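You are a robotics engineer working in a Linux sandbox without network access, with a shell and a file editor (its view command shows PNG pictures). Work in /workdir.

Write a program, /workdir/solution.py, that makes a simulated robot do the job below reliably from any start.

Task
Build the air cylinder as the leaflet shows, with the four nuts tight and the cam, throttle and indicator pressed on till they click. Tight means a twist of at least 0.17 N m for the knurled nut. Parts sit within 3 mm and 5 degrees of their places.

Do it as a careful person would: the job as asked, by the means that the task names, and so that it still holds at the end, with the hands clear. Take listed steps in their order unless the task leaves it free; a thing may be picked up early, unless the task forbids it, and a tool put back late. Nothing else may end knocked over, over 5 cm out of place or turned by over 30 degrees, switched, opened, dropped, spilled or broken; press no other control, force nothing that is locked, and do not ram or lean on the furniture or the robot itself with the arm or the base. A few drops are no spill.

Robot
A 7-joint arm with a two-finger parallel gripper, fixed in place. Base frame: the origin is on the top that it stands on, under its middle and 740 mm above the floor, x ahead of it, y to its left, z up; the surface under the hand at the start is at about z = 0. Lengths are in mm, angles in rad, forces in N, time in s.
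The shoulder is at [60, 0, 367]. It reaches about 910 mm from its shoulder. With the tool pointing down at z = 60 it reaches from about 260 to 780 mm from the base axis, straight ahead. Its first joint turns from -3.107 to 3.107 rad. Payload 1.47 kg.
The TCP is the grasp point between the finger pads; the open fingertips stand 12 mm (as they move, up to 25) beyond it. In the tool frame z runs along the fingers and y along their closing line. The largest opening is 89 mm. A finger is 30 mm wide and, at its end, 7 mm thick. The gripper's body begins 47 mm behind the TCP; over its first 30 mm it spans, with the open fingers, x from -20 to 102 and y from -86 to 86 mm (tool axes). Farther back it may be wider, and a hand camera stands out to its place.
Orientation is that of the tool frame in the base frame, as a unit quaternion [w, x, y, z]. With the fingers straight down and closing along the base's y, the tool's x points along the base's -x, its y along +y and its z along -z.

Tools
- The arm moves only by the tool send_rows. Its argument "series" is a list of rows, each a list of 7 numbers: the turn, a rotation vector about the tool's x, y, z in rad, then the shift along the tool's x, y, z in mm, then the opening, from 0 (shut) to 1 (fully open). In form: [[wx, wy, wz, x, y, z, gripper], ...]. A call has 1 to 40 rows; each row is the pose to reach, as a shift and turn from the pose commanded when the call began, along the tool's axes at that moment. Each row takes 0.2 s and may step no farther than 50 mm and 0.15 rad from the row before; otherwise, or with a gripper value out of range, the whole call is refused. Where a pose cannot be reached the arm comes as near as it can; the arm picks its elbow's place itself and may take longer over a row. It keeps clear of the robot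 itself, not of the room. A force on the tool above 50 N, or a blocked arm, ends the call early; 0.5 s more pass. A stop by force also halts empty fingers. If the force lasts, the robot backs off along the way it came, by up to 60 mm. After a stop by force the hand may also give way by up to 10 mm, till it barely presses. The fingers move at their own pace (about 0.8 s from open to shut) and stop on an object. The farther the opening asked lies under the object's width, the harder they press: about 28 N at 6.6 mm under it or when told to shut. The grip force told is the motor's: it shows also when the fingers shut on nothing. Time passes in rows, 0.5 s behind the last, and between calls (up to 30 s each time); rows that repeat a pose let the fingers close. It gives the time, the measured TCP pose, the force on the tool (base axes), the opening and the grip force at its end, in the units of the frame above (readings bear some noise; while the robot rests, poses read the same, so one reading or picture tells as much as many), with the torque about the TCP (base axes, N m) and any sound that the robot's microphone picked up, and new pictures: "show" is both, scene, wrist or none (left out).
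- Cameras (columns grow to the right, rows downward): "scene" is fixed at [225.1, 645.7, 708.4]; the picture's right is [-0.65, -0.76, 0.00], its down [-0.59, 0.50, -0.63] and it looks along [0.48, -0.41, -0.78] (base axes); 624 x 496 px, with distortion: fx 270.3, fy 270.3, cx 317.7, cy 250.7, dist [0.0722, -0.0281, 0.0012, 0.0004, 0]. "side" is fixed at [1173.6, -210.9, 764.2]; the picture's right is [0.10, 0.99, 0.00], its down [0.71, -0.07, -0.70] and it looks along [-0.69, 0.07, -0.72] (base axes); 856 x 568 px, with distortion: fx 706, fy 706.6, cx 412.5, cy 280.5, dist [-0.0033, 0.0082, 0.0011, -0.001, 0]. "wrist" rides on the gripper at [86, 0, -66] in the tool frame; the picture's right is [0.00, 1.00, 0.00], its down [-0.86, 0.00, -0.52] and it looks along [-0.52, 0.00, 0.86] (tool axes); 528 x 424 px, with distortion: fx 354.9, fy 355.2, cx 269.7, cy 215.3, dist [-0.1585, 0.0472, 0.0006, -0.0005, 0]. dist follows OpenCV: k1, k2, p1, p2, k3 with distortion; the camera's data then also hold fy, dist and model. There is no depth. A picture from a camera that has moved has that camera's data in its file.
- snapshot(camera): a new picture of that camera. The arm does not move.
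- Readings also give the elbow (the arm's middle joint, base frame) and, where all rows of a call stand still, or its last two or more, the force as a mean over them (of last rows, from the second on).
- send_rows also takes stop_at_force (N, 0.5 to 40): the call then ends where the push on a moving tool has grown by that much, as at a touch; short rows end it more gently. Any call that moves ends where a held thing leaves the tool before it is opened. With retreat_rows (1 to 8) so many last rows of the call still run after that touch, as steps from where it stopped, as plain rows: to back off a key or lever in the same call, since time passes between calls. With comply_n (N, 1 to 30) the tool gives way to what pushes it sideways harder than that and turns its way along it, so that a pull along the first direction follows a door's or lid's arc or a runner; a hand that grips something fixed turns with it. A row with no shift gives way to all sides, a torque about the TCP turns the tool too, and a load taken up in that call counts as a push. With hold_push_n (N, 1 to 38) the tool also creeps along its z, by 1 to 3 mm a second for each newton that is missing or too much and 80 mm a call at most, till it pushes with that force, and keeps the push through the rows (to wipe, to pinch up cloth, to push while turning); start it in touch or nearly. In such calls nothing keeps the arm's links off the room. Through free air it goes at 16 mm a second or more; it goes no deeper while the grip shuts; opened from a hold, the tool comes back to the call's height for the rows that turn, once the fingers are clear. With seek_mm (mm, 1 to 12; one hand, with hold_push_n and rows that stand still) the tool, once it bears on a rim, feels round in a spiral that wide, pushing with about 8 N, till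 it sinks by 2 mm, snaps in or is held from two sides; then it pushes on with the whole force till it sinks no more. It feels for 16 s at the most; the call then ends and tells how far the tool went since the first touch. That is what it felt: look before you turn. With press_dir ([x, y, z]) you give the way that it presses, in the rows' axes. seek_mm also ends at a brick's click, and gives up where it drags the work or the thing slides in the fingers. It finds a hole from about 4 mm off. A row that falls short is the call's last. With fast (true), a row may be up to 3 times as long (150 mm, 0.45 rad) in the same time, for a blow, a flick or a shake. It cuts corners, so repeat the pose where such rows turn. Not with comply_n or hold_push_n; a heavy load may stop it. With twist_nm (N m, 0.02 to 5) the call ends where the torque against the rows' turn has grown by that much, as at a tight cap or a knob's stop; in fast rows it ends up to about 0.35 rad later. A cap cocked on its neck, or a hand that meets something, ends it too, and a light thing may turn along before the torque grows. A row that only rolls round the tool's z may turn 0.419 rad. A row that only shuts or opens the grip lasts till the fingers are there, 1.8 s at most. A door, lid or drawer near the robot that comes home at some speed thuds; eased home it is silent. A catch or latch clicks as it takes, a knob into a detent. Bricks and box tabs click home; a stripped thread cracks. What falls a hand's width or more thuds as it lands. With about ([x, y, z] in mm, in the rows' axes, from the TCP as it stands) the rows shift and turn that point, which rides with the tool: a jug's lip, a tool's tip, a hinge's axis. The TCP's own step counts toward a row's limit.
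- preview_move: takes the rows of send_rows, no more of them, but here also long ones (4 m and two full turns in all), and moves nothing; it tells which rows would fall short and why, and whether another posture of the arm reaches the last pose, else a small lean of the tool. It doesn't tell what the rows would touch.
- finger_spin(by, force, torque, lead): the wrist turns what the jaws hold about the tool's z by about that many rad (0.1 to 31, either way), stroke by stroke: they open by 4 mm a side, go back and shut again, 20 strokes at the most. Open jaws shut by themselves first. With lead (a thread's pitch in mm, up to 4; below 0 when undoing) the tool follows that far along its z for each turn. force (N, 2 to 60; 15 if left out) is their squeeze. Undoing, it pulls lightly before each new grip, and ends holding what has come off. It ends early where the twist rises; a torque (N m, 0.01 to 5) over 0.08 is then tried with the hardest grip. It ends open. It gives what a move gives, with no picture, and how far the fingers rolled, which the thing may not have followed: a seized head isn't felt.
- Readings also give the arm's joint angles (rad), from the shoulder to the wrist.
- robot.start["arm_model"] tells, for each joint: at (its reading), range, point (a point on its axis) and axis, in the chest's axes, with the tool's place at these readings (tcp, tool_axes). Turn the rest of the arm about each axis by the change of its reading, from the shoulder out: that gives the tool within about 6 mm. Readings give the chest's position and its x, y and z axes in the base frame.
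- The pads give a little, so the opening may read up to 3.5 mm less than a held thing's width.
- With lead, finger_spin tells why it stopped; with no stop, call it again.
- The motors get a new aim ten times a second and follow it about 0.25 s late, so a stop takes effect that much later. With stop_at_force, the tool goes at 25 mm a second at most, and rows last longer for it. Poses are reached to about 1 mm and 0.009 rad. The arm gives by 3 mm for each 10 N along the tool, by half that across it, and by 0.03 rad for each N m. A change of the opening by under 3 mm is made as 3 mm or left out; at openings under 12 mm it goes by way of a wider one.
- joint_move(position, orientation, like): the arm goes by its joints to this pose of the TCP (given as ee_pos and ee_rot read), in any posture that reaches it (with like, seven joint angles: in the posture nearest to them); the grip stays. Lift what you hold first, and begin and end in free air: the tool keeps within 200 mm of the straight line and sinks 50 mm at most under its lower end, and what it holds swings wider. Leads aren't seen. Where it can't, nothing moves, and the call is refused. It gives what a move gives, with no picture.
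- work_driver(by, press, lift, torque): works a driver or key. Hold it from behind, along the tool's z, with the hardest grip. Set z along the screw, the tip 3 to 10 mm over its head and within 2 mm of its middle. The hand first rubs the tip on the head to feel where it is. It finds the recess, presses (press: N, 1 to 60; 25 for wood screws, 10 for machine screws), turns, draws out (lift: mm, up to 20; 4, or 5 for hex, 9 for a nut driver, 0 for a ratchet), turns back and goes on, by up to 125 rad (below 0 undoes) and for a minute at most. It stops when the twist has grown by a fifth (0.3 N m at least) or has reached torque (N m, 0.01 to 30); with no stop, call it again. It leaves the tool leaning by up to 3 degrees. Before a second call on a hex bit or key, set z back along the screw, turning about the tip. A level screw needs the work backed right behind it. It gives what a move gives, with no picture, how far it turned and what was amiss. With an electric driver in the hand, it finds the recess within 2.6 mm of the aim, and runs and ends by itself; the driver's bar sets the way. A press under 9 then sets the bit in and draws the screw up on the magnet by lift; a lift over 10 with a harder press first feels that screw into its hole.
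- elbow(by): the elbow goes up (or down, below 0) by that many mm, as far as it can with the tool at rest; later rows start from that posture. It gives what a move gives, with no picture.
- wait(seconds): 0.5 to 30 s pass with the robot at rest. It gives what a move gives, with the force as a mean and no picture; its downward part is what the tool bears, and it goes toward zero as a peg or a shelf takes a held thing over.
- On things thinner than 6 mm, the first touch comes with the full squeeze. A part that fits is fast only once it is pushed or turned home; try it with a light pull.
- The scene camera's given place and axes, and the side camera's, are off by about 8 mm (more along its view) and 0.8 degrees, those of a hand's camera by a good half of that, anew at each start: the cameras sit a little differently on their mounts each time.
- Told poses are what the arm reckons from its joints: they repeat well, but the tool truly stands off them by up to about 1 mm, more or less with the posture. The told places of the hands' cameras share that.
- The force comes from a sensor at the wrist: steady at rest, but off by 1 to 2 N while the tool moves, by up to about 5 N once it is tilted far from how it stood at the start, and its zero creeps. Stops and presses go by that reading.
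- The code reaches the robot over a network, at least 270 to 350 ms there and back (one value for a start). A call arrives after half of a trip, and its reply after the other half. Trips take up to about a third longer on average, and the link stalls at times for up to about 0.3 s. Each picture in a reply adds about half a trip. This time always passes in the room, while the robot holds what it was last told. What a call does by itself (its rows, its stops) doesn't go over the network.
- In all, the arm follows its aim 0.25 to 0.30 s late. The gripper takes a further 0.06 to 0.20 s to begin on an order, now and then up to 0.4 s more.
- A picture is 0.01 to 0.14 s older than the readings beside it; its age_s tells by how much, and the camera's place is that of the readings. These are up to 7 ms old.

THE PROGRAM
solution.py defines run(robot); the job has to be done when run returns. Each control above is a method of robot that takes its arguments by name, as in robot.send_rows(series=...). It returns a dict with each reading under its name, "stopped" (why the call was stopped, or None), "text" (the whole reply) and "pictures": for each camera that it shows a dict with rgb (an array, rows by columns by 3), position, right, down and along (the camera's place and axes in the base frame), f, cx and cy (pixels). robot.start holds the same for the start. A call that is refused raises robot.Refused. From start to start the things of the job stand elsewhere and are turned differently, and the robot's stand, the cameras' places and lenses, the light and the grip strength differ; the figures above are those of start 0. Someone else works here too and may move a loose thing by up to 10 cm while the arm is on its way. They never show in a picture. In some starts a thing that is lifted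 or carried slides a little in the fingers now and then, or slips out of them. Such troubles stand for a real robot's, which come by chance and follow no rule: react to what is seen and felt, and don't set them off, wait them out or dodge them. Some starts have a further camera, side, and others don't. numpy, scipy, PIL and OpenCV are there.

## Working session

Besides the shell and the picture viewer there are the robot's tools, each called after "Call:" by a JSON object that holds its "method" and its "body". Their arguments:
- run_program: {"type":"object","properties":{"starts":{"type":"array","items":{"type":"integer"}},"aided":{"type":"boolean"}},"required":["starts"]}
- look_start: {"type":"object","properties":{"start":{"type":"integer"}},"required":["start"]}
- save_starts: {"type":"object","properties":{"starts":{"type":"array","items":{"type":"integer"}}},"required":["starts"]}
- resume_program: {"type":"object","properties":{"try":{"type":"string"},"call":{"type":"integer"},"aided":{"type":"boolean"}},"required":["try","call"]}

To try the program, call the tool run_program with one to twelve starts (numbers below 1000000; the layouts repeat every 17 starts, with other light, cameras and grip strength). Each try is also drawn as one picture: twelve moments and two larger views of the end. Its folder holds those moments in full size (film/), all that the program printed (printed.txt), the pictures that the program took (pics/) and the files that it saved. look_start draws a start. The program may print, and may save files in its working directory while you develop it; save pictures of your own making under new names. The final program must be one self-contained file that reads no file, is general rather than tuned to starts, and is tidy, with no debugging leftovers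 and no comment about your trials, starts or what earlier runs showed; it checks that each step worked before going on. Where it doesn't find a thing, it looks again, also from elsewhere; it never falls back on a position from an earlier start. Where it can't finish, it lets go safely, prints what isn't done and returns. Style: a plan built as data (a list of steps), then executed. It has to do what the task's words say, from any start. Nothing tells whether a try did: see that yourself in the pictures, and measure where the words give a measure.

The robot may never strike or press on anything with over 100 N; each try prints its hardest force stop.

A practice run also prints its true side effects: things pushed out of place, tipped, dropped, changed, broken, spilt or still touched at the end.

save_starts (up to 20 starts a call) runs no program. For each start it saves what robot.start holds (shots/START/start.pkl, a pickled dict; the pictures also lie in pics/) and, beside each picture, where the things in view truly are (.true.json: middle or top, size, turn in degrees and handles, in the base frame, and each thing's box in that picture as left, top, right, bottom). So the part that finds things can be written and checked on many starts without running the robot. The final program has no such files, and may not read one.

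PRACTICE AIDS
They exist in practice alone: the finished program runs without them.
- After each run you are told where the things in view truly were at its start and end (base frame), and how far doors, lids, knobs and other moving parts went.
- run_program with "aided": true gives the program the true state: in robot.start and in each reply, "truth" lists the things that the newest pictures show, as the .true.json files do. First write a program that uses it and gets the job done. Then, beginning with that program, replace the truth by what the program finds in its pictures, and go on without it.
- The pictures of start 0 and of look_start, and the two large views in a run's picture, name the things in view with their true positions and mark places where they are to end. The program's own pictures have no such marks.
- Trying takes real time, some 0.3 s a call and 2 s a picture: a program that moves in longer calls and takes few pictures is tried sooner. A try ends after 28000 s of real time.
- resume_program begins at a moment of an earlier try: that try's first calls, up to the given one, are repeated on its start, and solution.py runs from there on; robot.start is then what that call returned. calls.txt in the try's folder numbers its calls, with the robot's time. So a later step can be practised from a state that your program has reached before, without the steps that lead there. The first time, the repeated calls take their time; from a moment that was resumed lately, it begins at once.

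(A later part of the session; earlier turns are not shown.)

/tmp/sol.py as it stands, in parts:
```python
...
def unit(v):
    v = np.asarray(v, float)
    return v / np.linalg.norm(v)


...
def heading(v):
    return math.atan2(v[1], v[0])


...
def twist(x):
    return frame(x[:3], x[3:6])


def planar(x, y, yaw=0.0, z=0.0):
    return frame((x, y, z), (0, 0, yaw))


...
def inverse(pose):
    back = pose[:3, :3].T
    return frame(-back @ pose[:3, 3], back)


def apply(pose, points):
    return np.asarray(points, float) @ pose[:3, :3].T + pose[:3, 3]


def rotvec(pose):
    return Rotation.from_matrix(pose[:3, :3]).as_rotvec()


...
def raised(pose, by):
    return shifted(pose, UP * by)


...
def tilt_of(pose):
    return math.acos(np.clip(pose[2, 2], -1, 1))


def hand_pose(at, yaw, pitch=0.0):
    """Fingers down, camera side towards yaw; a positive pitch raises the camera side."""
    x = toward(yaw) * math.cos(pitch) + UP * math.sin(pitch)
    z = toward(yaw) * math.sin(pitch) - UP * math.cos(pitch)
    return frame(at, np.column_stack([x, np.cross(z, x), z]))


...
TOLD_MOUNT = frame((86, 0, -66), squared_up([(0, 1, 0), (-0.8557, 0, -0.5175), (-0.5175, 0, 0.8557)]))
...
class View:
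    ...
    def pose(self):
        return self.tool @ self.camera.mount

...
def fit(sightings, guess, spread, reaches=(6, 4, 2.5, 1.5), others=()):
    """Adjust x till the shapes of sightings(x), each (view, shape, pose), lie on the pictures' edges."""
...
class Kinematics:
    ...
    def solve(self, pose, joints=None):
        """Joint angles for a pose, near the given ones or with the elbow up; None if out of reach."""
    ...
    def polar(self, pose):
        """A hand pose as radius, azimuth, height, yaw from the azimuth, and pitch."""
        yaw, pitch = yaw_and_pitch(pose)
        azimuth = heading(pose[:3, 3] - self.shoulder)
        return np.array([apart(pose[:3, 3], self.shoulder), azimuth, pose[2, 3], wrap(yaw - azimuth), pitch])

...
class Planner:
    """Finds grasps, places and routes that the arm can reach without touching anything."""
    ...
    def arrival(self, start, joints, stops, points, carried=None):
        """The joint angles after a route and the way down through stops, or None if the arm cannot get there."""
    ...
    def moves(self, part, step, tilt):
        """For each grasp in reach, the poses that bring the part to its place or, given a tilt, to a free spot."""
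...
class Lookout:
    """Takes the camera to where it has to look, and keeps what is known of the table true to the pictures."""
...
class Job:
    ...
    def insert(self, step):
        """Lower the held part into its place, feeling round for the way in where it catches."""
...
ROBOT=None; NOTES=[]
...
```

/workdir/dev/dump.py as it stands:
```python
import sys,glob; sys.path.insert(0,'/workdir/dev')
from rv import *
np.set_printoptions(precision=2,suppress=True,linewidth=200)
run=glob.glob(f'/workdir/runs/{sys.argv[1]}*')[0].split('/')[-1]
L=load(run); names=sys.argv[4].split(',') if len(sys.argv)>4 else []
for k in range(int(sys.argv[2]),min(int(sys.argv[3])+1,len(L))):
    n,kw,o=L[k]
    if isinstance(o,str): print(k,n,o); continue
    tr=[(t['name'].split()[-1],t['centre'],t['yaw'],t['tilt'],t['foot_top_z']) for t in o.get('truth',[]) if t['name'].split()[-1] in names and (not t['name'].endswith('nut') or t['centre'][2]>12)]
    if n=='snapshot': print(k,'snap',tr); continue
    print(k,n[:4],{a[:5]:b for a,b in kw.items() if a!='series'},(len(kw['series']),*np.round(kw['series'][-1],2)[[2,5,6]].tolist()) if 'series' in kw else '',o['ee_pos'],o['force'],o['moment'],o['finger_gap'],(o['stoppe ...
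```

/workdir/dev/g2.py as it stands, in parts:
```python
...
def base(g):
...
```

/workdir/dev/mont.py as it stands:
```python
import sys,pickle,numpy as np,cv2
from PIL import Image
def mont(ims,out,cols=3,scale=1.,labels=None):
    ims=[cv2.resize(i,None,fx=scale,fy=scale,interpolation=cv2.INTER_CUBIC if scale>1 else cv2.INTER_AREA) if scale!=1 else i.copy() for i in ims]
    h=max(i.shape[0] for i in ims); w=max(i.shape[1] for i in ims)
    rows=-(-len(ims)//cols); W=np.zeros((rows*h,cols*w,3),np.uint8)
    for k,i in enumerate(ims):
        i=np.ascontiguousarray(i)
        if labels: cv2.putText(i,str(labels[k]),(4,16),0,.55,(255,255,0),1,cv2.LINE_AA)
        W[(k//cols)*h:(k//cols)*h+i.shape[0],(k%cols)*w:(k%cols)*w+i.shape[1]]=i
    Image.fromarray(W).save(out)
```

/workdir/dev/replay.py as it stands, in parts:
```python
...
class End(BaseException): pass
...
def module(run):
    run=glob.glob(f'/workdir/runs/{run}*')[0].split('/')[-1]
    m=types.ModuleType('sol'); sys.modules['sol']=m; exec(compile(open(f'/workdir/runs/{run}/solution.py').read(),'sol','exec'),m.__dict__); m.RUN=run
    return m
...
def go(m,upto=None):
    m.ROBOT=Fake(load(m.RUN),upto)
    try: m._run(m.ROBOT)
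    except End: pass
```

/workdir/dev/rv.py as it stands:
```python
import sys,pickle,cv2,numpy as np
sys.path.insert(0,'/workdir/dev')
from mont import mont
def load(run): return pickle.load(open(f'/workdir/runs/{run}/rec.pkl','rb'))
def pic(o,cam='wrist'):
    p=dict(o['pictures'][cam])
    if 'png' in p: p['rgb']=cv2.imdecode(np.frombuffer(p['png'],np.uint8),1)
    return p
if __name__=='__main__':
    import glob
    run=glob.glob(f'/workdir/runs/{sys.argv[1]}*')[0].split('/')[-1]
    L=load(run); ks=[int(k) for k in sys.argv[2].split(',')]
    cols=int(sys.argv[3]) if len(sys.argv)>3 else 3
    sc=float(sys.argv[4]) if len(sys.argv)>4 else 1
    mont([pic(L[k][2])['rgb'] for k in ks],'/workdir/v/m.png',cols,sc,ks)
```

View /workdir/v/m.png

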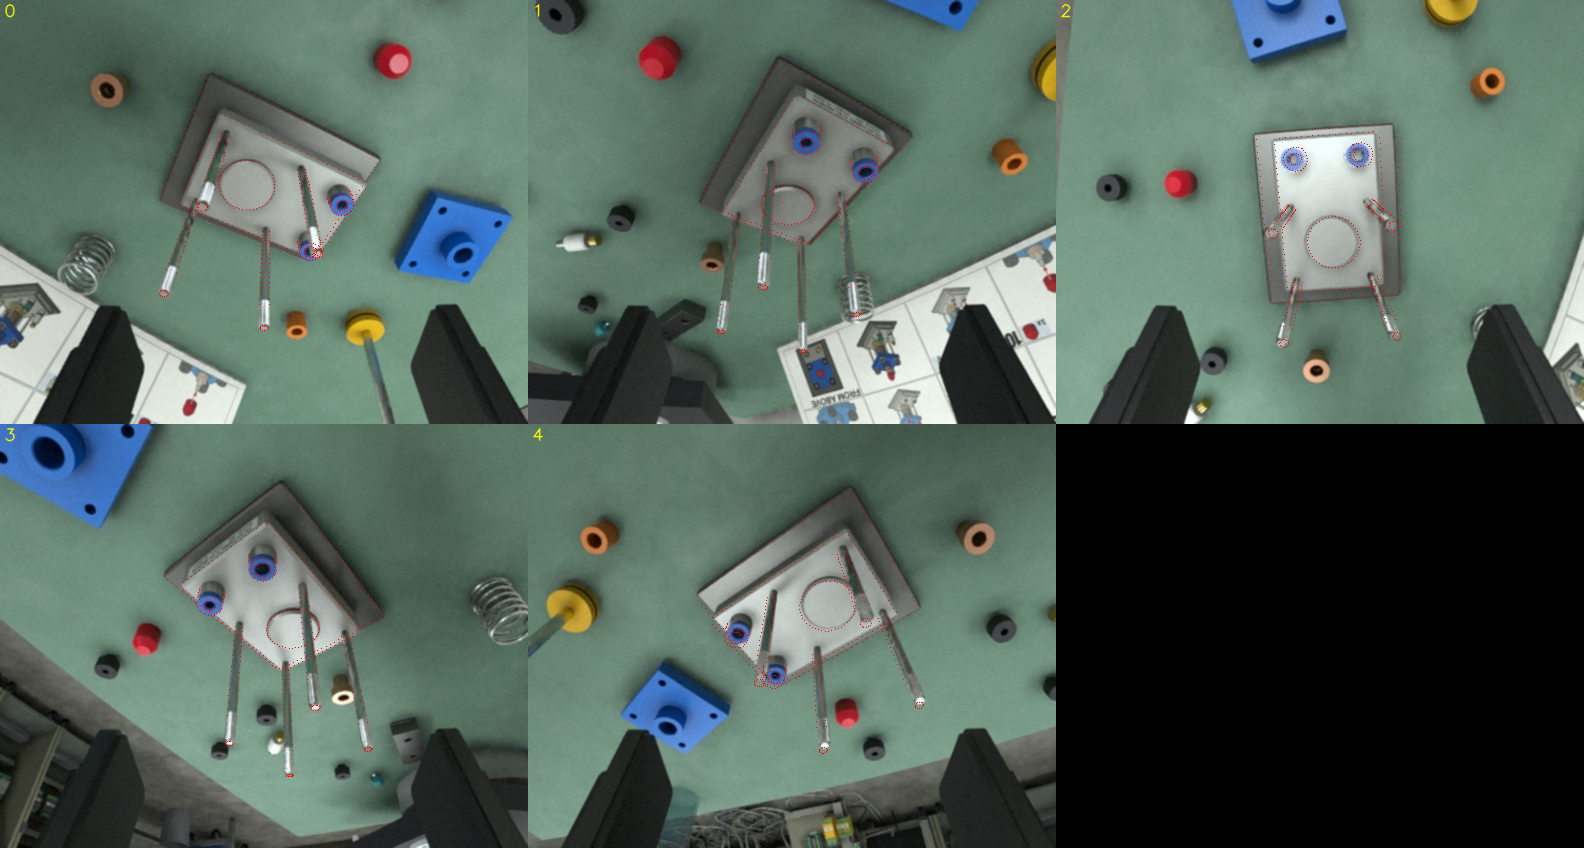

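```bash
cd /workdir && cat > dev/t57.py <<'E'
import sys,pickle,math,cv2,glob; sys.path.insert(0,'/workdir/dev')
from replay import *
from scipy.optimize import least_squares
import data as D
runs=[f.split('spots_')[1][:-4] for f in sorted(glob.glob('/workdir/cache/spots_*.pkl'))]
multi=pickle.load(open('/workdir/cache/multi.pkl','rb'))
for run in runs:
    m=module(run); np.set_printoptions(precision=2,suppress=True); mounts={}
    def calibrate(self,far,close,old=m.Lookout.calibrate):
        cam=self.arm.camera
        old(self,far,close); mounts['now']=cam.mount; base=self.table.base
        marks=np.array([(0,0,30),(30,30,120),(-30,-30,120),(30,-60,40),(-50,50,0)])
        S=[]
        for v in far+close:
            f=m.fit(lambda x:[(v,m.BASE,base@m.twist(x))],np.zeros(6),(2,2,2,.01,.01,.01),(4,3,2,1.5))
            if f.count>200 and f.match>0.45: S.append((v,m.inverse(v.pose)@base@m.twist(f.x),v in close,f.match))
        print(run,[round(s[3],2) for s in S])
        for label,use,rs,px in (('close',1,.002,0),('all',0,.002,0),('all5',0,.005,0),('px',0,.005,1),('px2',0,.002,1)):
            spread=np.array([5,5,8,rs,rs,rs,20,20,.1])
            def misses(x):
                mount,there=m.TOLD_MOUNT@m.twist(x[:6]),m.apply(base@m.planar(*x[6:]),marks)
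                r=[]
                for v,seen,c,_ in S:
                    if c or not use:
                        d=m.apply(v.tool@mount@seen,marks)-there
                        if px:
                            ray=m.unit(there[0]-v.pose[:3,3]); d=d-0.6*np.outer(d@ray,ray)
                        r.append(d*(1 if c else 0.6))
                return np.r_[np.ravel(r),x/spread]
            mounts[label]=m.TOLD_MOUNT@m.twist(least_squares(misses,np.zeros(9)).x[:6])
        raise End()
    m.Lookout.calibrate=calibrate
    go(m)
    best={(c['run'],c['k']):max(rs,key=lambda r:r[1]+(r[2] or 0.6)) for c,rs in multi}
    for label,mount in mounts.items():
        E={2.0:[],3.0:[]}
        for c in pickle.load(open(f'/workdir/cache/spots_{run}.pkl','rb')):
            b=best[run,c['k']]; t=c['truth']
            if t and t['tilt']==0 and b[1]>0.55 and c['name'] in('nut','sleeve','bush','cam','piston'):
                p=m.apply(b[0],(0,0,12)); loc=m.apply(m.inverse(c['tool']@c['mount']),p); P=c['tool']@mount; ray=P[:3,:3]@loc; q=P[:3,3]+ray*(12-P[2,3])/ray[2]
                E[c['spread']].append(((q-t['centre'])*(1,1,0))@c['tool'][:3,:3])
        print('   %-6s'%label,np.mean(E[2.0],0)[:2],np.mean(E[3.0],0)[:2],(m.inverse(m.TOLD_MOUNT)@mount)[:3,3],1000*m.rotvec(m.inverse(m.TOLD_MOUNT)@mount))
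E
python dev/t57.py
```

```text
025_start223 [0.76, 0.71, 0.78, 0.76, 0.81, 0.67, 0.74, 0.68, 0.78, 0.8]
   now    [-0.55 -0.39] [-0.39 -0.29] [-2.76  2.34  6.83] [-1.7  -3.59 -2.07]
   close  [-0.83 -0.65] [-0.35 -0.19] [-3.31  2.76  6.71] [ 0.14 -1.03 -0.83]
   all    [-1.19 -0.26] [-0.46 -0.2 ] [-2.69  2.9   6.15] [-0.09 -3.43 -2.87]
   all5   [-1.18 -0.08] [-0.46 -0.14] [-2.45  2.9   6.15] [-0.13 -4.13 -3.57]
   px     [-0.92 -0.22] [-0.38 -0.23] [-2.57  2.66  6.34] [-0.65 -4.09 -2.95]
   px2    [-0.94 -0.42] [-0.38 -0.31] [-2.86  2.7   6.37] [-0.47 -3.22 -2.44]
025_start224 [0.66, 0.69, 0.65, 0.71, 0.64, 0.66, 0.66, 0.78, 0.7]
   now    [-0.45 -0.22] [-0.84 -0.29] [-3.84 -1.08 -0.79] [-1.93  0.98 -1.66]
   close  [-1.02 -0.15] [-0.72 -0.3 ] [-3.58 -0.47 -1.47] [ 0.5  -0.44 -0.32]
   all    [-1.1   0.34] [-0.89  0.09] [-3.04 -0.61 -1.58] [-0.83 -0.98 -0.95]
   all5   [-1.04  0.39] [-0.87  0.09] [-2.98 -0.69 -1.59] [-1.09 -1.16 -1.31]
   px     [-0.82 -0.13] [-0.81 -0.22] [-3.76 -0.9  -1.45] [-1.63  0.86 -1.43]
   px2    [-0.9 -0.1] [-0.85 -0.18] [-3.66 -0.78 -1.41] [-1.22  0.5  -0.83]
026_start238 [0.73, 0.81, 0.76, 0.65, 0.73, 0.67, 0.81, 0.72]
   now    [-1.24 -0.2 ] [-1.37 -0.55] [-0.69 -0.6  -0.71] [-1.59 -0.57 -3.4 ]
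   close  [-1.23 -0.31] [-1.3  -0.42] [-0.75 -0.29 -0.33] [ 0.26 -0.34 -0.46]
   all    [-1.09 -0.19] [-1.35 -0.46] [-0.63 -0.74 -0.6 ] [-1.94 -0.7  -2.14]
   all5   [-0.95 -0.15] [-1.31 -0.51] [-0.62 -0.9  -0.6 ] [-2.49 -0.74 -3.3 ]
   px     [-1.17 -0.23] [-1.38 -0.57] [-0.72 -0.7  -0.68] [-1.99 -0.6  -3.17]
   px2    [-1.29 -0.27] [-1.41 -0.52] [-0.73 -0.55 -0.68] [-1.52 -0.56 -2.02]
026_start243 [0.48, 0.76, 0.8, 0.76, 0.64, 0.73, 0.65, 0.81, 0.79]
   now    [-2.56 -1.26] [-0.88 -0.16] [-3.16 -3.48  5.02] [ 0.15 -1.33  3.79]
   close  [-3.68 -1.07] [-1.28 -0.19] [-3.25 -3.26  3.96] [-1.57 -0.27 -0.07]
   all    [-3.76 -0.71] [-0.93  0.23] [-2.3  -2.99  3.69] [ 0.73 -3.86  5.24]
   all5   [-3.9  -0.51] [-0.98  0.48] [-1.73 -2.82  3.7 ] [ 1.31 -6.06  8.84]
   px     [-3.96 -0.68] [-1.16  0.39] [-1.91 -2.52  4.21] [ 2.34 -5.73  9.17]
   px2    [-3.73 -0.89] [-1.1   0.11] [-2.53 -2.76  4.22] [ 1.52 -3.4   5.43]
026_start245 [0.71, 0.74, 0.75, 0.7, 0.65, 0.71, 0.69, 0.77, 0.69]
   now    [-0.22 -0.34] [-0.42 -0.24] [-0.82  0.6   1.87] [-10.72  -5.07  -0.2 ]
   close  [-1.45 -0.64] [-0.14 -0.12] [-1.7   2.39  1.26] [-2.82 -0.54 -0.76]
   all    [-1.25 -0.19] [-0.46 -0.06] [-0.79  1.52  0.97] [-7.95 -4.22 -0.91]
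   all5   [-0.76 -0.  ] [-0.33  0.03] [-0.49  0.88  0.93] [-10.14  -5.15  -0.92]
   px     [-0.66 -0.15] [-0.36 -0.06] [-0.65  0.84  1.13] [-10.18  -4.96  -0.52]
   px2    [-1.16 -0.37] [-0.53 -0.18] [-1.01  1.55  1.31] [-7.76 -3.9  -0.62]
026_start247 [0.73, 0.7, 0.71, 0.78, 0.68, 0.65, 0.64, 0.78, 0.67]
   now    [-0.62 -0.04] [-0.51  0.16] [ 2.18 -0.91  4.98] [ 1.7  10.12  4.04]
   close  [-0.55  0.86] [-0.46 -0.02] [ 3.91 -1.21  4.66] [0.46 2.55 1.17]
   all    [-1.54  0.48] [-0.56  0.3 ] [ 3.06 -0.49  3.68] [2.28 7.25 3.01]
   all5   [-1.69 -0.01] [-0.59  0.13] [ 2.2  -0.28  3.69] [ 3.07 10.18  2.78]
   px     [-1.22  0.13] [-0.43  0.2 ] [ 2.56 -0.73  3.83] [1.9  8.67 4.34]
   px2    [-1.15  0.6 ] [-0.42  0.34] [ 3.31 -0.87  3.77] [1.33 6.26 3.64]
026_start248 [0.8, 0.75, 0.73, 0.77, 0.67, 0.71, 0.69, 0.8, 0.71]
   now    [-0.58  0.1 ] [-0.71  0.05] [-0.75 -0.2   8.02] [ 0.87 -3.23 -5.88]
   close  [-0.53 -0.14] [-0.69  0.34] [-1.11 -0.39  7.84] [-0.   -1.45 -0.54]
   all    [-0.67  0.22] [-0.7   0.28] [-0.58 -0.24  7.75] [ 0.49 -3.36 -3.96]
   all5   [-0.69  0.35] [-0.71  0.27] [-0.42 -0.22  7.75] [ 0.59 -3.84 -5.31]
   px     [-0.71  0.14] [-0.71  0.14] [-0.71 -0.2   7.72] [ 0.62 -3.16 -5.31]
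   px2    [-0.69  0.01] [-0.71  0.14] [-0.86 -0.23  7.72] [ 0.5  -2.74 -3.91]
026_start252 [0.78, 0.77, 0.66, 0.68, 0.64, 0.67, 0.61, 0.79, 0.66]
   now    [-1.24 -0.84] [-0.59 -0.65] [ 0.7   0.11 -5.74] [-5.21 -3.56 -1.12]
   close  [-1.75 -0.95] [-0.36 -0.46] [ 0.18  0.83 -6.56] [-1.94 -0.68 -0.81]
   all    [-2.24 -0.85] [-0.5  -0.58] [ 0.7   1.02 -7.36] [-2.21 -3.35 -0.17]
   all5   [-2.09 -0.66] [-0.44 -0.49] [ 1.14  0.79 -7.39] [-2.95 -4.9   0.75]
   px     [-1.74 -0.72] [-0.37 -0.5 ] [ 1.01  0.5  -7.  ] [-3.55 -4.43  0.87]
   px2    [-1.92 -0.92] [-0.44 -0.6 ] [ 0.55  0.81 -6.9 ] [-2.55 -2.87 -0.06]
```

```bash
cd /workdir && awk -F'[][ ]' '$2>=236 && $2<=340' runs/026_start238/notes.txt | cut -c1-220; echo; awk -F'[][ ]' '$2>=280 && $2<=372' runs/026_start243/notes.txt | grep -E "move|not taken|ease|TROUBLE|spot"| cut -c1-220
```

```text
[237 t=544 rt=429 cpu=42] DROP nut [ 486.  -298.8  174.4] 8 13
[237 t=544 rt=429 cpu=42] TROUBLE the nut slipped out
[241 t=550 rt=435 cpu=42] refind [(0.72, array([-0.22, -0.5 ,  0.54])), (0.71, array([-0.19, -0.75,  1.72]))]
[241 t=550 rt=435 cpu=42] base Fit(x=array([0.18, 0.35, 0.  ]), match=0.7345584353885135, count=370)
[246 t=560 rt=446 cpu=47] examined nut [ 501.45 -224.26   10.9 ] [1.09 0.85 0.79 1.  ] [(array([ 501.51, -224.44,   10.9 ]), 1.57, array([1.18, 0.88, 0.72, 3.  ]))]
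[246 t=560 rt=453 cpu=50] move nut [494.88  -0.48  27.06   1.41   0.  ] [497.81  -0.42  27.06  -0.5    0.  ] False
[248 t=569 rt=459 cpu=50] spot nut [ 0.44  0.07 -0.  ] 0.78 0.8536082474226804
[251 t=579 rt=465 cpu=51] spot nut [-0.07 -0.87 -0.  ] 0.52 0.8493947858472998
[252 t=582 rt=466 cpu=51] H [10.61 -0.   15.62] [11.   -0.   16.16] 21.6
[255 t=584 rt=470 cpu=51] held Fit(x=array([-0.61, -0.22, -0.16,  0.01]), match=0.4382783528920767, count=74) Fit(x=array([-0.01, -0.15, -0.48,  0.01]), match=0.4321552998310811, count=74) 1.4
[260 t=596 rt=480 cpu=53] move nut [487.57  -0.39  28.48  -1.13   1.05] [517.58  -0.42  31.29  -0.    -0.52] False
[262 t=602 rt=483 cpu=53] spot nut [-0.68  1.25  0.  ] 0.43 0.5572192513368984
[265 t=611 rt=488 cpu=53] spot nut [-0.7  -0.73 -0.  ] 0.27 0.4370803552090102
[265 t=611 rt=488 cpu=53] not taken  48.9
[272 t=624 rt=499 cpu=55] examined nut [ 521.08 -199.35   10.9 ] [1.05 0.82 0.77 1.  ] [(array([ 520.94, -199.39,   10.9 ]), 1.57, array([1.12, 0.83, 0.67, 3.  ]))]
[272 t=624 rt=509 cpu=60] move nut [500.04  -0.41  27.06  -0.52   0.  ] [497.81  -0.42  27.06   0.5    0.  ] False
[274 t=635 rt=514 cpu=60] spot nut [-0.08 -0.3   0.  ] 0.69 0.8599801390268124
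[277 t=645 rt=520 cpu=61] spot nut [-0.17  0.03 -0.  ] 0.46 0.7307969707897584
[278 t=647 rt=521 cpu=61] H [10.23  0.   16.05] [11.    0.   16.16] 21.6
[281 t=650 rt=524 cpu=61] held Fit(x=array([-0.33, -0.19,  0.14,  0.01]), match=0.41181853010847763, count=74) Fit(x=array([-0.01, -0.23,  0.03,  0.04]), match=0.48885541348843964, count=74) 1.1
[286 t=661 rt=532 cpu=62] move nut [487.54  -0.45  28.48   1.13   1.05] [517.58  -0.42  31.29   0.    -0.52] False
[288 t=666 rt=535 cpu=62] spot nut [-0.3 -2.8  0. ] 0.45 0.47320525783619816
[291 t=675 rt=540 cpu=62] spot nut [-0.07  0.01  0.  ] 0.28 0.3861130254996554
[291 t=675 rt=540 cpu=62] not taken  48.3
[298 t=689 rt=553 cpu=64] examined nut [ 515.87 -199.02   10.9 ] [1.04 0.85 0.69 1.  ] [(array([ 515.75, -198.48,   10.9 ]), 1.57, array([1.13, 0.85, 0.66, 3.  ]))]
[298 t=689 rt=563 cpu=70] move nut [494.89  -0.41  27.06   0.49   0.  ] [498.65  -0.42  27.06  -1.     0.  ] False
[300 t=700 rt=569 cpu=70] spot nut [ 0.19 -0.09  0.  ] 0.76 0.8564102564102564
[303 t=709 rt=572 cpu=70] spot nut [-0.26 -0.3  -0.  ] 0.59 0.912933025404157
[304 t=712 rt=573 cpu=70] H [11.34  0.   16.32] [11.    0.   16.16] 21.3
[307 t=714 rt=576 cpu=70] held Fit(x=array([-0.09, -0.33,  0.22,  0.  ]), match=0.5839161464146205, count=70) Fit(x=array([-0.03, -0.34,  0.47,  0.04]), match=0.5144277678595649, count=72) 1.4
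[312 t=727 rt=588 cpu=72] move nut [497.24  -0.38  28.48  -1.63   1.05] [517.58  -0.42  31.29   0.    -0.52] False
[314 t=732 rt=592 cpu=72] spot nut [-0.5  0.9  0. ] 0.67 0.8871181938911022
[317 t=741 rt=596 cpu=72] spot nut [ 0.14 -0.61  0.  ] 0.79 0.7554811205846529
[318 t=744 rt=597 cpu=72] H [-0.78  0.   34.47] [-0.69  0.   33.97] 0.0
[319 t=746 rt=598 cpu=72] not taken  48.3
[326 t=758 rt=608 cpu=74] examined nut [ 486.07 -215.01   10.9 ] [1.05 0.87 0.65 1.  ] [(array([ 485.1 , -215.06,   10.9 ]), 1.57, array([1.08, 0.85, 0.56, 3.  ]))]
[326 t=758 rt=609 cpu=75] move nut [463.89  -0.43  28.48  -1.03   1.05] [487.58  -0.42  31.29   0.    -0.52] False
[328 t=767 rt=614 cpu=75] spot nut [ 0.44 -0.13 -0.  ] 0.69 0.8798955613577023
[331 t=777 rt=619 cpu=76] spot nut [ 0.39 -0.14  0.  ] 0.76 0.5181484502446982
[332 t=780 rt=620 cpu=76] H [-0.74  0.   33.94] [-0.69  0.   33.97] 21.9
[335 t=783 rt=624 cpu=76] held Fit(x=array([-0.36, -0.92,  0.12,  0.  ]), match=0.2752839112893129, count=78) Fit(x=array([ 0.  , -0.89,  0.5 , -0.02]), match=0.24308505811189351, count=76) 2.6
[340 t=794 rt=632 cpu=76] TROUBLE the nut cannot be taken up rightly

[286 t=622 rt=557 cpu=72] ease Ease(elbow=0.52, wrist=-0.55, odd_grips=True, grasps=40)
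[286 t=622 rt=557 cpu=72] move nut [260.11  -1.24  30.1    2.06   0.  ] [440.   -0.9  30.1  -1.5   0. ] False
[288 t=638 rt=564 cpu=72] spot nut [-0.56  0.19 -0.  ] 0.79 0.8309002433090025
[291 t=648 rt=568 cpu=72] spot nut [-0.94 -0.75  0.  ] 0.52 0.7937625754527163
[302 t=675 rt=599 cpu=75] move nut [443.21  -0.87  27.06   0.04   0.  ] [442.5   -0.9   27.06   0.     0.  ] False
[304 t=681 rt=602 cpu=75] spot nut [-0.58 -0.54 -0.  ] 0.83 0.7826510721247564
[307 t=692 rt=608 cpu=75] spot nut [-0.53  1.   -0.  ] 0.63 0.8831812772709242
[316 t=707 rt=621 cpu=77] move nut [440.21  -0.9   30.62   0.    -0.26] [441.45  -0.9   30.62   0.    -0.26] False
[318 t=712 rt=623 cpu=77] spot nut [-0.37 -1.68 -0.  ] 0.82 0.8324154209284028
[321 t=721 rt=630 cpu=78] spot nut [-0.79  1.68  0.  ] 0.55 0.9160164271047228
[330 t=735 rt=642 cpu=80] move nut [441.98  -0.9   30.62   0.     0.26] [443.55  -0.9   30.62   0.     0.26] False
[332 t=740 rt=645 cpu=80] spot nut [ 0.62 -2.46 -0.  ] 0.74 0.8210023866348448
[335 t=749 rt=650 cpu=80] spot nut [-0.39  1.32  0.  ] 0.59 0.8522039757994814
[344 t=763 rt=663 cpu=83] move nut [445.52  -0.9   31.3   -0.    -0.52] [445.57  -0.9   31.3    0.    -0.52] False
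[346 t=768 rt=666 cpu=83] spot nut [-0.42 -1.59 -0.  ] 0.82 0.8472222222222222
[349 t=778 rt=670 cpu=83] spot nut [-2.04  3.43  0.  ] 0.56 0.8584672435105068
[358 t=792 rt=681 cpu=86] move nut [438.69  -0.9   27.06  -0.3    0.  ] [442.5   -0.9   27.06   0.     0.  ] False
[360 t=796 rt=684 cpu=86] spot nut [ 2.81 -3.31 -0.  ] 0.78 0.8106508875739645
[363 t=806 rt=689 cpu=86] spot nut [-0.16  1.72 -0.  ] 0.67 0.7086526181353767
[372 t=820 rt=702 cpu=89] move nut [440.01  -0.9   28.95   0.3   -0.13] [442.29  -0.9   28.95   0.    -0.13] False
```

```bash
cd /workdir && cat > dev/t58.py <<'E'
import sys,pickle,math,cv2; sys.path.insert(0,'/workdir/dev')
from replay import *
m=module('026_start243')
def nm(self,part,step,old=m.Planner.next_move):
    if m.ROBOT.n in(302,316,330):
        print('--',m.ROBOT.n,part.middle,self.kinematics.polar(m.hand_pose(part.middle,m.heading(part.pose[:3,2]))),self.arm.joints)
        for ease in m.EASES:
            self.ease=ease; ms=list(self.moves(part,step,0.0)); print(ease,len(ms))
            for mv,places in ms[:4]:
                at=self.arrival(self.arm.aim,self.arm.joints,[mv.entry,mv.pick],m.EMPTY_HAND)
                print('   ',self.kinematics.polar(mv.pick),self.kinematics.solve(mv.pick),at)
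        self.ease=m.EASY
        if m.ROBOT.n==330: raise End()
    return old(self,part,step)
m.Planner.next_move=nm
go(m)
E
python dev/t58.py | grep -v TROUBLE
```

```text
-- 302 [ 343.03 -338.     10.9 ] [440.71  -0.87  10.9    0.04   0.  ] [-0.01  0.14  0.01  1.66 -0.    1.34  0.01]
Ease(elbow=0.75, wrist=-0.55, odd_grips=False, grasps=12) 0
Ease(elbow=0.52, wrist=-0.55, odd_grips=False, grasps=12) 1
    [460.57  -0.86  28.48  -2.82   1.05] [-0.73  1.51 -0.05  0.63 -0.16  2.03  2.92] [-0.56  1.56 -0.58  0.63  0.29  2.05  2.75]
Ease(elbow=0.52, wrist=-0.55, odd_grips=True, grasps=40) 1
    [460.57  -0.86  28.48  -2.82   1.05] [-0.73  1.51 -0.05  0.63 -0.16  2.03  2.92] [-0.56  1.56 -0.58  0.63  0.29  2.05  2.75]
Ease(elbow=0.52, wrist=-2, odd_grips=True, grasps=80) 1
    [460.57  -0.86  28.48  -2.82   1.05] [-0.73  1.51 -0.05  0.63 -0.16  2.03  2.92] [-0.56  1.56 -0.58  0.63  0.29  2.05  2.75]
-- 316 [ 333.55 -343.23   10.9 ] [438.77  -0.9   10.9    0.     0.  ] [-0.55  0.41 -0.32  2.34  0.3   0.43 -0.22]
Ease(elbow=0.75, wrist=-0.55, odd_grips=False, grasps=12) 0
Ease(elbow=0.52, wrist=-0.55, odd_grips=False, grasps=12) 1
    [458.77  -0.89  28.48  -2.85   1.05] [-0.77  1.51 -0.05  0.63 -0.14  2.04  2.94] [-0.6   1.56 -0.58  0.62  0.31  2.06  2.77]
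Ease(elbow=0.52, wrist=-0.55, odd_grips=True, grasps=40) 1
    [458.77  -0.89  28.48  -2.85   1.05] [-0.77  1.51 -0.05  0.63 -0.14  2.04  2.94] [-0.6   1.56 -0.58  0.62  0.31  2.06  2.77]
Ease(elbow=0.52, wrist=-2, odd_grips=True, grasps=80) 1
    [458.77  -0.89  28.48  -2.85   1.05] [-0.77  1.51 -0.05  0.63 -0.14  2.04  2.94] [-0.6   1.56 -0.58  0.62  0.31  2.06  2.77]
-- 330 [ 333.21 -343.07   10.9 ] [438.43  -0.9   10.9    0.     0.  ] [-0.55  0.52 -0.36  2.09  0.24  0.84 -0.17]
Ease(elbow=0.75, wrist=-0.55, odd_grips=False, grasps=12) 0
Ease(elbow=0.52, wrist=-0.55, odd_grips=False, grasps=12) 1
    [458.43  -0.89  28.48  -2.85   1.05] [-0.77  1.5  -0.05  0.64 -0.14  2.03  2.95] [-0.59  1.56 -0.6   0.63  0.33  2.05  2.76]
Ease(elbow=0.52, wrist=-0.55, odd_grips=True, grasps=40) 1
    [458.43  -0.89  28.48  -2.85   1.05] [-0.77  1.5  -0.05  0.64 -0.14  2.03  2.95] [-0.59  1.56 -0.6   0.63  0.33  2.05  2.76]
Ease(elbow=0.52, wrist=-2, odd_grips=True, grasps=80) 1
    [458.43  -0.89  28.48  -2.85   1.05] [-0.77  1.5  -0.05  0.64 -0.14  2.03  2.95] [-0.59  1.56 -0.6   0.63  0.33  2.05  2.76]
```

```bash
cd /workdir && cat > dev/t58.py <<'E'
import sys,pickle,math,cv2; sys.path.insert(0,'/workdir/dev')
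from replay import *
m=module('026_start243'); np.set_printoptions(precision=3)
def bm(self,part,step,stages,start,joints,old=m.Planner.best_move):
    r=old(self,part,step,stages,start,joints)
    if m.ROBOT.n in(302,316) and r is not None:
        K=self.kinematics
        print(m.ROBOT.n,stages,'part',K.polar(m.hand_pose(part.middle,m.heading(part.pose[:3,2]))),m.tilt_of(part.pose),'pick',K.polar(r.pick),K.solve(r.pick),K.solve(m.raised(r.pick,80)),'place',K.polar(r.place))
    if m.ROBOT.n>316: raise End()
    return r
m.Planner.best_move=bm
go(m)
E
python dev/t58.py | grep -v TROUBLE
```

```text
302 [None] part [440.   -0.9   8.5   0.9   0. ] 0.0 pick [440.     -0.9    32.164   0.      0.   ] [-0.9    0.553 -0.     2.321 -0.     0.268  0.   ] [-0.9    0.313 -0.     2.36  -0.     0.469  0.   ] place [404.359  -0.688 152.164   0.11    0.   ]
302 [None, 0.0] part [440.   -0.9  10.9   0.    0. ] 1.5707963267948966 pick [458.351  -0.884  28.482  -2.558   1.047] [-0.649  1.339 -0.078  0.96  -0.285  1.83   2.809] [-0.644  1.131 -0.075  1.108 -0.303  1.887  2.79 ] place [457.582  -0.9    31.292   0.     -0.524]
302 [None, 0.0, 1.5707963267948966] part [440.712  -0.874  10.9     0.036   0.   ] 1.5707963267948966 pick [443.21   -0.873  27.064   0.036   0.   ] [-0.873  0.574 -0.     2.304 -0.     0.263 -0.036] [-0.873  0.335 -0.     2.347 -0.     0.46  -0.036] place [442.5    -0.9    27.064   0.      0.   ]
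316 [None] part [440.   -0.9   8.5   0.9   0. ] 0.0 pick [440.     -0.9    32.164  -0.3     0.   ] [-0.9    0.553 -0.     2.321 -0.     0.268  0.3  ] [-0.9    0.313 -0.     2.36  -0.     0.469  0.3  ] place [404.359  -0.688 152.164   0.11    0.   ]
316 [None, 0.0] part [440.   -0.9  10.9   0.    0. ] 1.5707963267948966 pick [458.351  -0.884  28.482  -2.558   1.047] [-0.649  1.339 -0.078  0.96  -0.285  1.83   2.809] [-0.644  1.131 -0.075  1.108 -0.303  1.887  2.79 ] place [457.582  -0.9    31.292   0.     -0.524]
316 [None, 0.0, 1.5707963267948966] part [438.765  -0.898  10.9     0.      0.   ] 1.5707963267948966 pick [440.215  -0.898  30.615   0.     -0.262] [-0.898  0.648 -0.     2.069 -0.     0.687  0.   ] [-0.898  0.447  0.     2.098 -0.     0.859 -0.   ] place [441.45   -0.9    30.615   0.     -0.262]
```

```bash
cd /workdir && grep -E "TROUBLE|DROP|knocked|Traceback|Error" runs/026_start244/notes.txt | cut -c1-160 | tail -32; python dev/dump.py 026_start244 1068 1080 | cut -c1-330
```

```text
[123 t=267 rt=236 cpu=30] DROP sleeve [603.8  79.6  57.3] 2 7
[123 t=267 rt=236 cpu=30] TROUBLE the sleeve slipped out
[176 t=376 rt=326 cpu=38] DROP spring [689.2 284.3  59.6] 0 5
[176 t=376 rt=326 cpu=38] TROUBLE the spring slipped out
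[261 t=552 rt=455 cpu=43] DROP nut [468.  208.9 201.6] 5 10
[261 t=552 rt=455 cpu=43] TROUBLE the nut slipped out
[295 t=636 rt=522 cpu=58] DROP nut [453.8 276.6 202.5] 9 14
[295 t=636 rt=522 cpu=58] TROUBLE the nut slipped out
[324 t=702 rt=576 cpu=71] knocked throttle [220.37 244.52   8.55]
[330 t=723 rt=587 cpu=72] knocked nut [636.08 154.94   8.5 ]
[438 t=999 rt=799 cpu=99] knocked throttle [220.37 244.52   8.55]
[444 t=1018 rt=814 cpu=100] knocked bush [603.03 329.21  12.  ]
[450 t=1032 rt=825 cpu=102] TROUBLE the nut is nowhere to be seen
[532 t=1248 rt=966 cpu=122] knocked throttle [220.37 244.52   8.55]
[538 t=1268 rt=977 cpu=123] knocked bush [603.08 329.28  12.  ]
[630 t=1512 rt=1149 cpu=159] knocked throttle [220.37 244.52   8.55]
[636 t=1532 rt=1160 cpu=159] knocked bush [603.15 329.13  12.  ]
[724 t=1747 rt=1314 cpu=179] knocked throttle [220.37 244.52   8.55]
[811 t=1997 rt=1502 cpu=218] knocked throttle [220.37 244.52   8.55]
[817 t=2015 rt=1511 cpu=220] TROUBLE the nut is nowhere to be seen
[896 t=2229 rt=1639 cpu=248] knocked throttle [220.37 244.52   8.55]
[975 t=2438 rt=1751 cpu=273] knocked throttle [220.37 244.52   8.55]
[1057 t=2666 rt=1871 cpu=296] knocked throttle [220.37 244.52   8.55]
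[1060 t=2675 rt=1875 cpu=297] TROUBLE the camera did not get to its viewpoint
[1227 t=3121 rt=2131 cpu=352] TROUBLE the nut is nowhere to be seen
[1304 t=3310 rt=2230 cpu=368] TROUBLE the nut is nowhere to be seen
[1461 t=3708 rt=2469 cpu=411] TROUBLE the nut is nowhere to be seen
[1530 t=3881 rt=2589 cpu=453] TROUBLE the nut is nowhere to be seen
[1532 t=3908 rt=2739 cpu=593] TROUBLE the base is not to be seen
[1534 t=3940 rt=2927 cpu=770] TROUBLE the base is not to be seen
[1539 t=3976 rt=3456 cpu=1286] TROUBLE the bush is nowhere to be seen
Traceback (most recent call last):
1068 snap []
1069 send {} (1, -0.0, 3.56, 1.0) [537.2, 179.3, 171.8] [0.8, -2.4, 1.2] [0.1, -0.04, -0.17] 88.8  
1070 snap []
1071 send {} (2, 0.0, 0.0, 0.54) [537.4, 179.2, 171.8] [0.7, -2.5, 1.1] [0.1, -0.04, -0.18] 48.0  
1072 send {'stop_': 5} (30, -0.01, 71.33, 0.54) [537.6, 179.3, 29.4] [0.4, -2.3, 1.1] [0.1, -0.07, -0.19] 48.0  
1073 snap []
1074 send {} (2, 0.0, 0.0, 0.0) [543.1, 169.5, 33.8] [1.4, -17.6, 11.9] [-0.16, 0.07, 0.0] 0.0  
1075 send {} (2, 0.0, 0.0, 0.54) [543.4, 169.6, 33.8] [0.6, -2.1, 1.0] [0.1, -0.04, -0.16] 48.3  
1076 send {} (1, 0.0, 0.0, 0.54) [543.4, 169.6, 33.8] [0.5, -2.2, 1.0] [0.11, -0.04, -0.17] 48.3  
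1077 send {} (2, 0.0, -10.22, 0.54) [537.9, 179.1, 49.8] [0.6, -2.4, 1.2] [0.11, -0.06, -0.2] 48.3  
1078 snap []
1079 send {} (20, 1.57, -100.03, 1.0) [522.6, 189.5, 281.3] [0.4, -3.2, 0.9] [0.41, 0.09, 0.21] 88.5  
1080 snap []
```

```bash
cd /workdir && python dev/dump.py 026_start244 1056 1064 | cut -c1-330; awk -F'[][ ]' '$2>=1040 && $2<=1100' runs/026_start244/notes.txt | cut -c1-220; python dev/rv.py 026_start244 1059,1064,1070,1073 2 1; ls runs/026_start244; tail -20 runs/026_start244/printed.txt
```

```text
1056 send {} (15, -0.71, -43.29, 1.0) [705.9, -115.5, 293.1] [0.4, -1.7, 0.1] [0.24, 0.08, 0.03] 88.8  
1057 snap []
1058 send {} (21, 1.38, 4.16, 1.0) [221.0, 244.4, 290.2] [0.3, -3.1, 0.7] [0.39, 0.1, 0.2] 88.8  
1059 snap []
1060 send {} (17, -2.01, -6.23, 1.0) [211.2, 248.7, 198.5] [0.0, -2.5, 0.8] [0.32, 0.01, 0.1] 88.8  
1061 send {} (2, 0.0, 0.0, 1.0) [211.3, 248.7, 198.6] [0.1, -2.5, 0.9] [0.32, 0.04, 0.11] 88.8  
1062 send {} (2, 0.0, -18.68, 1.0) [211.4, 249.2, 219.0] [0.3, -2.7, 0.6] [0.34, 0.07, 0.12] 88.8  
1063 send {} (2, 0.0, 0.0, 1.0) [211.4, 249.2, 218.9] [0.2, -2.8, 0.8] [0.34, 0.05, 0.12] 88.8  
1064 send {} (2, 0.0, -18.68, 1.0) [211.3, 247.8, 238.6] [0.0, -2.5, 1.0] [0.3, 0.05, 0.11] 88.8  
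[1049 t=2645 rt=1861 cpu=295] examined nut [527.17 189.09  18.35] [0.69 0.65 0.58 1.  ] [(array([526.87, 188.56,  16.24]), 1.57, array([0.65, 0.63, 0.39, 2.  ]))]
[1057 t=2666 rt=1871 cpu=296] knocked throttle [220.37 244.52   8.55]
[1060 t=2675 rt=1875 cpu=297] TROUBLE the camera did not get to its viewpoint
[1060 t=2675 rt=1875 cpu=297] DONE screw on: nut the camera did not get to its viewpoint
[1066 t=2689 rt=1880 cpu=297] move nut [515.09   0.35  30.82   2.09   1.05] [574.58   0.3   31.29   0.    -0.52] False
[1068 t=2694 rt=1883 cpu=298] spot nut [-4.98 -3.31  0.  ] 0.43 None
[1068 t=2694 rt=1883 cpu=298] move nut [512.     0.36  28.82   2.09   1.05] [572.58   0.3   31.29   0.    -0.52] False
[1070 t=2696 rt=1884 cpu=298] spot nut [ 0.21  0.05 -0.  ] 0.46 None
[1073 t=2706 rt=1888 cpu=298] spot nut [-0.42  0.57  0.  ] 0.19 None
[1074 t=2708 rt=1890 cpu=298] H [ 2.    0.   29.92] [ 3.26  0.   30.81] 0.0
[1075 t=2711 rt=1891 cpu=298] not taken  48.3
calls.txt
film
film.png
notes.txt
pics
printed.txt
rec.pkl
solution.py
  File "solution.py", line 1795, in clear_hand
    self.let_go(8)
    ~~~~~~~~~~~^^^
  File "solution.py", line 1661, in let_go
    self.arm.jaws(self.arm.gap + spare)
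    ~~~~~~~~~~~~~^^^^^^^^^^^^^^^^^^^^^^
  File "solution.py", line 871, in jaws
    self.follow([self.aim] * 2, opening)
    ~~~~~~~~~~~^^^^^^^^^^^^^^^^^^^^^^^^^
  File "solution.py", line 850, in follow
    self.command(self.robot.send_rows, series=[self.row(pose) for pose in some], **options)
    ~~~~~~~~~~~~^^^^^^^^^^^^^^^^^^^^^^^^^^^^^^^^^^^^^^^^^^^^^^^^^^^^^^^^^^^^^^^^^^^^^^^^^^^
  File "solution.py", line 836, in command
    self.read(control(**arguments))
              ~~~~~~~^^^^^^^^^^^^^
  File "solution.py", line 1905, in call
    if _tm.time() - s.t0 > LIMIT_S or s.n > LIMIT_CALLS: raise Watchdog()
                                                         ^^^^^^^^^^^^^^^^
<run_path>.Watchdog
calls 1539 t 3976 rt 3456Traceback (most recent call last):
  File "/workdir/dev/rv.py", line 15, in <module>
    mont([pic(L[k][2])['rgb'] for k in ks],'/workdir/v/m.png',cols,sc,ks)
          ~~~^^^^^^^^^
  File "/workdir/dev/rv.py", line 6, in pic
    p=dict(o['pictures'][cam])
           ~~~~~~~~~~~~~^^^^^
KeyError: 'wrist'
```

View /workdir/v/m.png

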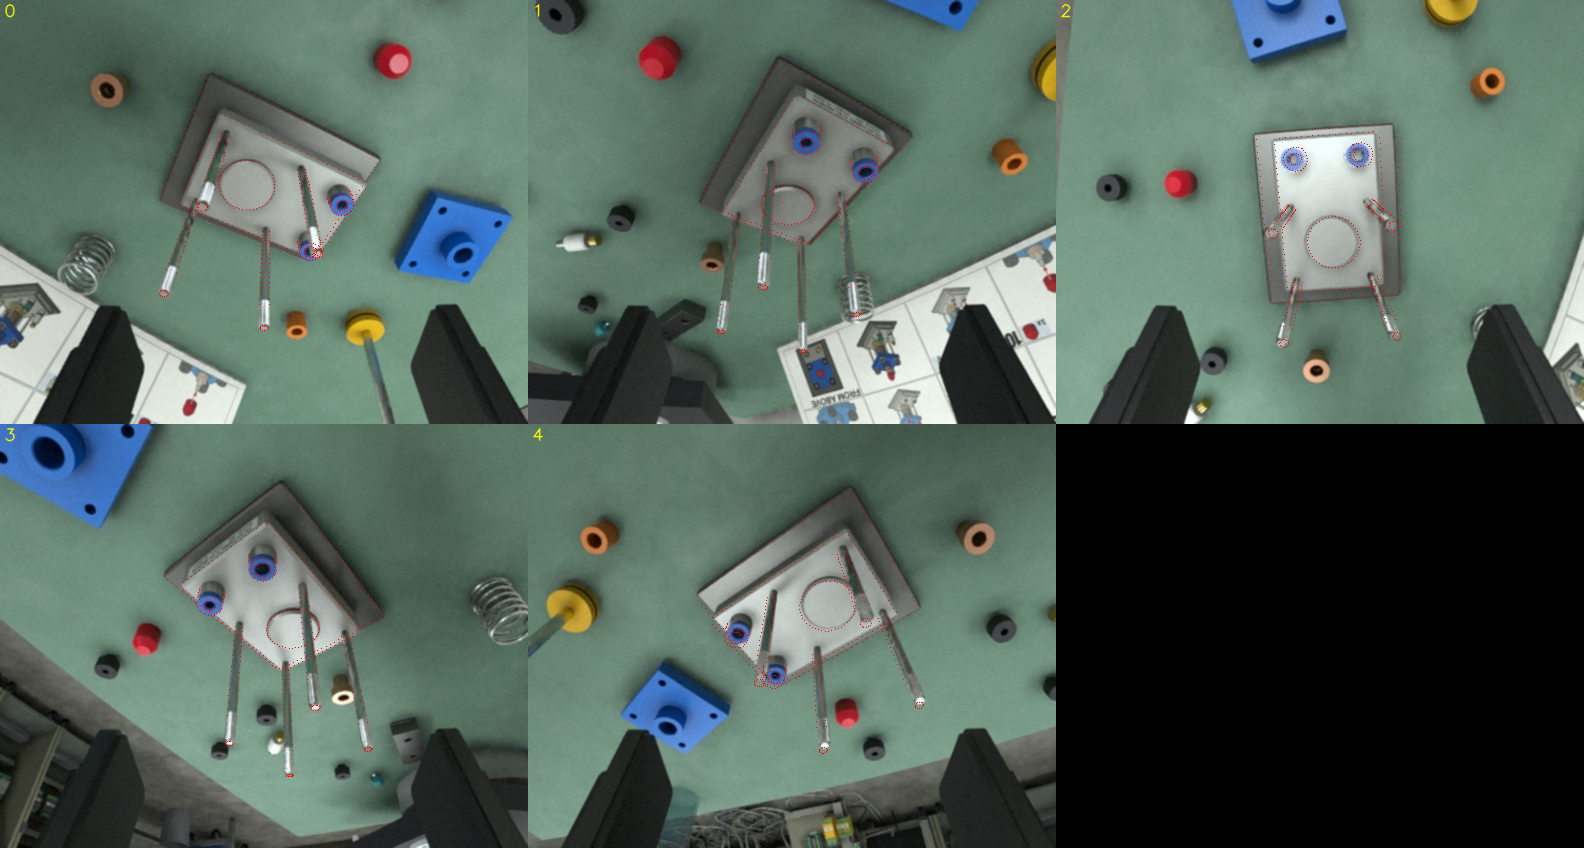

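```bash
cd /workdir && python dev/dump.py 026_start244 1524 1540 | cut -c1-330; python - <<'E'
import sys; sys.path.insert(0,'dev')
from rv import *
L=load('026_start244')
for k in list(range(1515,1540)):
    n,kw,o=L[k]
    if isinstance(o,dict) and 'joint angles' in o: print(k,n,o['joint angles'],o['elbow'],(o.get('stopped') or '')[:80])
    elif isinstance(o,str): print(k,o[:200])
E
```

```text
1524 snap []
1525 send {} (29, -2.57, 123.93, 1.0) [545.2, 158.2, 169.2] [1.3, -1.8, 0.2] [0.26, 0.22, 0.01] 88.8  
1526 snap []
1527 send {} (15, -1.77, -4.4, 1.0) [513.1, 180.1, 174.0] [1.4, -3.5, 1.3] [0.41, 0.26, 0.23] 88.8  
1528 snap []
1529 send {} (11, -0.22, -250.81, 1.0) [242.2, 16.0, 313.6] [1.5, -2.4, 0.9] [0.32, 0.25, 0.1] 88.8  
1530 snap []
1531 send {} (2, 0.0, 0.0, 1.0) [242.4, 15.8, 313.8] [1.2, -2.5, 0.8] [0.32, 0.2, 0.09] 88.8  
1532 send {} (2, 0.0, -19.6, 1.0) [242.4, 15.8, 333.7] [1.3, -2.2, 0.7] [0.28, 0.22, 0.09] 88.8  
1533 send {} (2, 0.0, 0.0, 1.0) [242.4, 15.8, 333.4] [1.1, -2.2, 0.9] [0.28, 0.18, 0.09] 88.8  
1534 send {} (2, 0.0, -19.6, 1.0) [242.9, 15.1, 353.8] [0.9, -2.5, 0.9] [0.33, 0.16, 0.09] 88.8  
1535 send {} (2, 0.0, 0.0, 1.0) [242.9, 15.2, 353.4] [1.1, -2.2, 1.0] [0.29, 0.19, 0.08] 88.8  
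1536 send {} (2, 0.0, -19.6, 1.0) [242.2, 15.6, 373.0] [1.3, -2.3, 0.8] [0.31, 0.22, 0.09] 88.8  
1537 send {} (2, 0.0, 0.0, 1.0) [242.2, 15.6, 372.8] [1.3, -2.3, 0.9] [0.31, 0.22, 0.09] 88.8  
1538 send {} (2, 0.0, -19.6, 1.0) [242.0, 15.7, 394.0] [1.1, -2.2, 0.7] [0.29, 0.17, 0.09] 88.8  
1539 snap []
1515 send_rows [-1.292, 1.105, 2.262, 2.562, -0.419, 1.705, -2.096] [167.0, -225.9, 529.2] 
1517 send_rows [-2.066, 0.873, 2.208, 2.517, -0.504, 1.223, -1.166] [-0.0, -200.0, 579.2] 
1519 send_rows [0.061, 0.859, 1.004, 1.415, -1.0, 1.243, -1.642] [297.0, 59.0, 537.0] 
1521 send_rows [-1.272, 0.579, 1.471, 1.892, -0.417, 1.326, -1.983] [158.0, -142.1, 608.9] 
1523 send_rows [-0.269, 0.86, 1.038, 1.251, -0.724, 1.415, -1.901] [302.9, -20.0, 538.0] 
1525 send_rows [-0.12, 0.394, 0.454, 2.065, -0.258, 0.737, 1.609] [218.0, 3.9, 620.0] 
1527 send_rows [-0.653, 0.323, 0.904, 2.477, -0.534, 0.115, 0.005] [183.0, -42.1, 635.1] 
1529 send_rows [-0.365, -1.316, 0.157, 2.934, 0.347, 1.461, -1.274] [-190.1, 103.9, 491.2] 
1531 send_rows [-0.367, -1.314, 0.159, 2.932, 0.347, 1.461, -1.274] [-189.0, 104.3, 491.9] 
1532 send_rows [-0.37, -1.295, 0.141, 2.871, 0.33, 1.499, -1.264] [-187.1, 104.0, 496.8] 
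1533 send_rows [-0.37, -1.293, 0.143, 2.871, 0.33, 1.499, -1.264] [-187.1, 104.0, 496.8] 
1534 send_rows [-0.372, -1.269, 0.127, 2.808, 0.314, 1.536, -1.255] [-183.9, 102.2, 504.0] 
1535 send_rows [-0.372, -1.267, 0.127, 2.808, 0.314, 1.534, -1.255] [-183.9, 102.2, 504.0] 
1536 send_rows [-0.386, -1.248, 0.122, 2.745, 0.309, 1.578, -1.257] [-180.0, 103.9, 510.0] 
1537 send_rows [-0.386, -1.246, 0.122, 2.747, 0.309, 1.578, -1.257] [-180.0, 103.9, 510.0] 
1538 send_rows [-0.384, -1.218, 0.11, 2.677, 0.297, 1.614, -1.244] [-176.1, 101.9, 517.0] 
```

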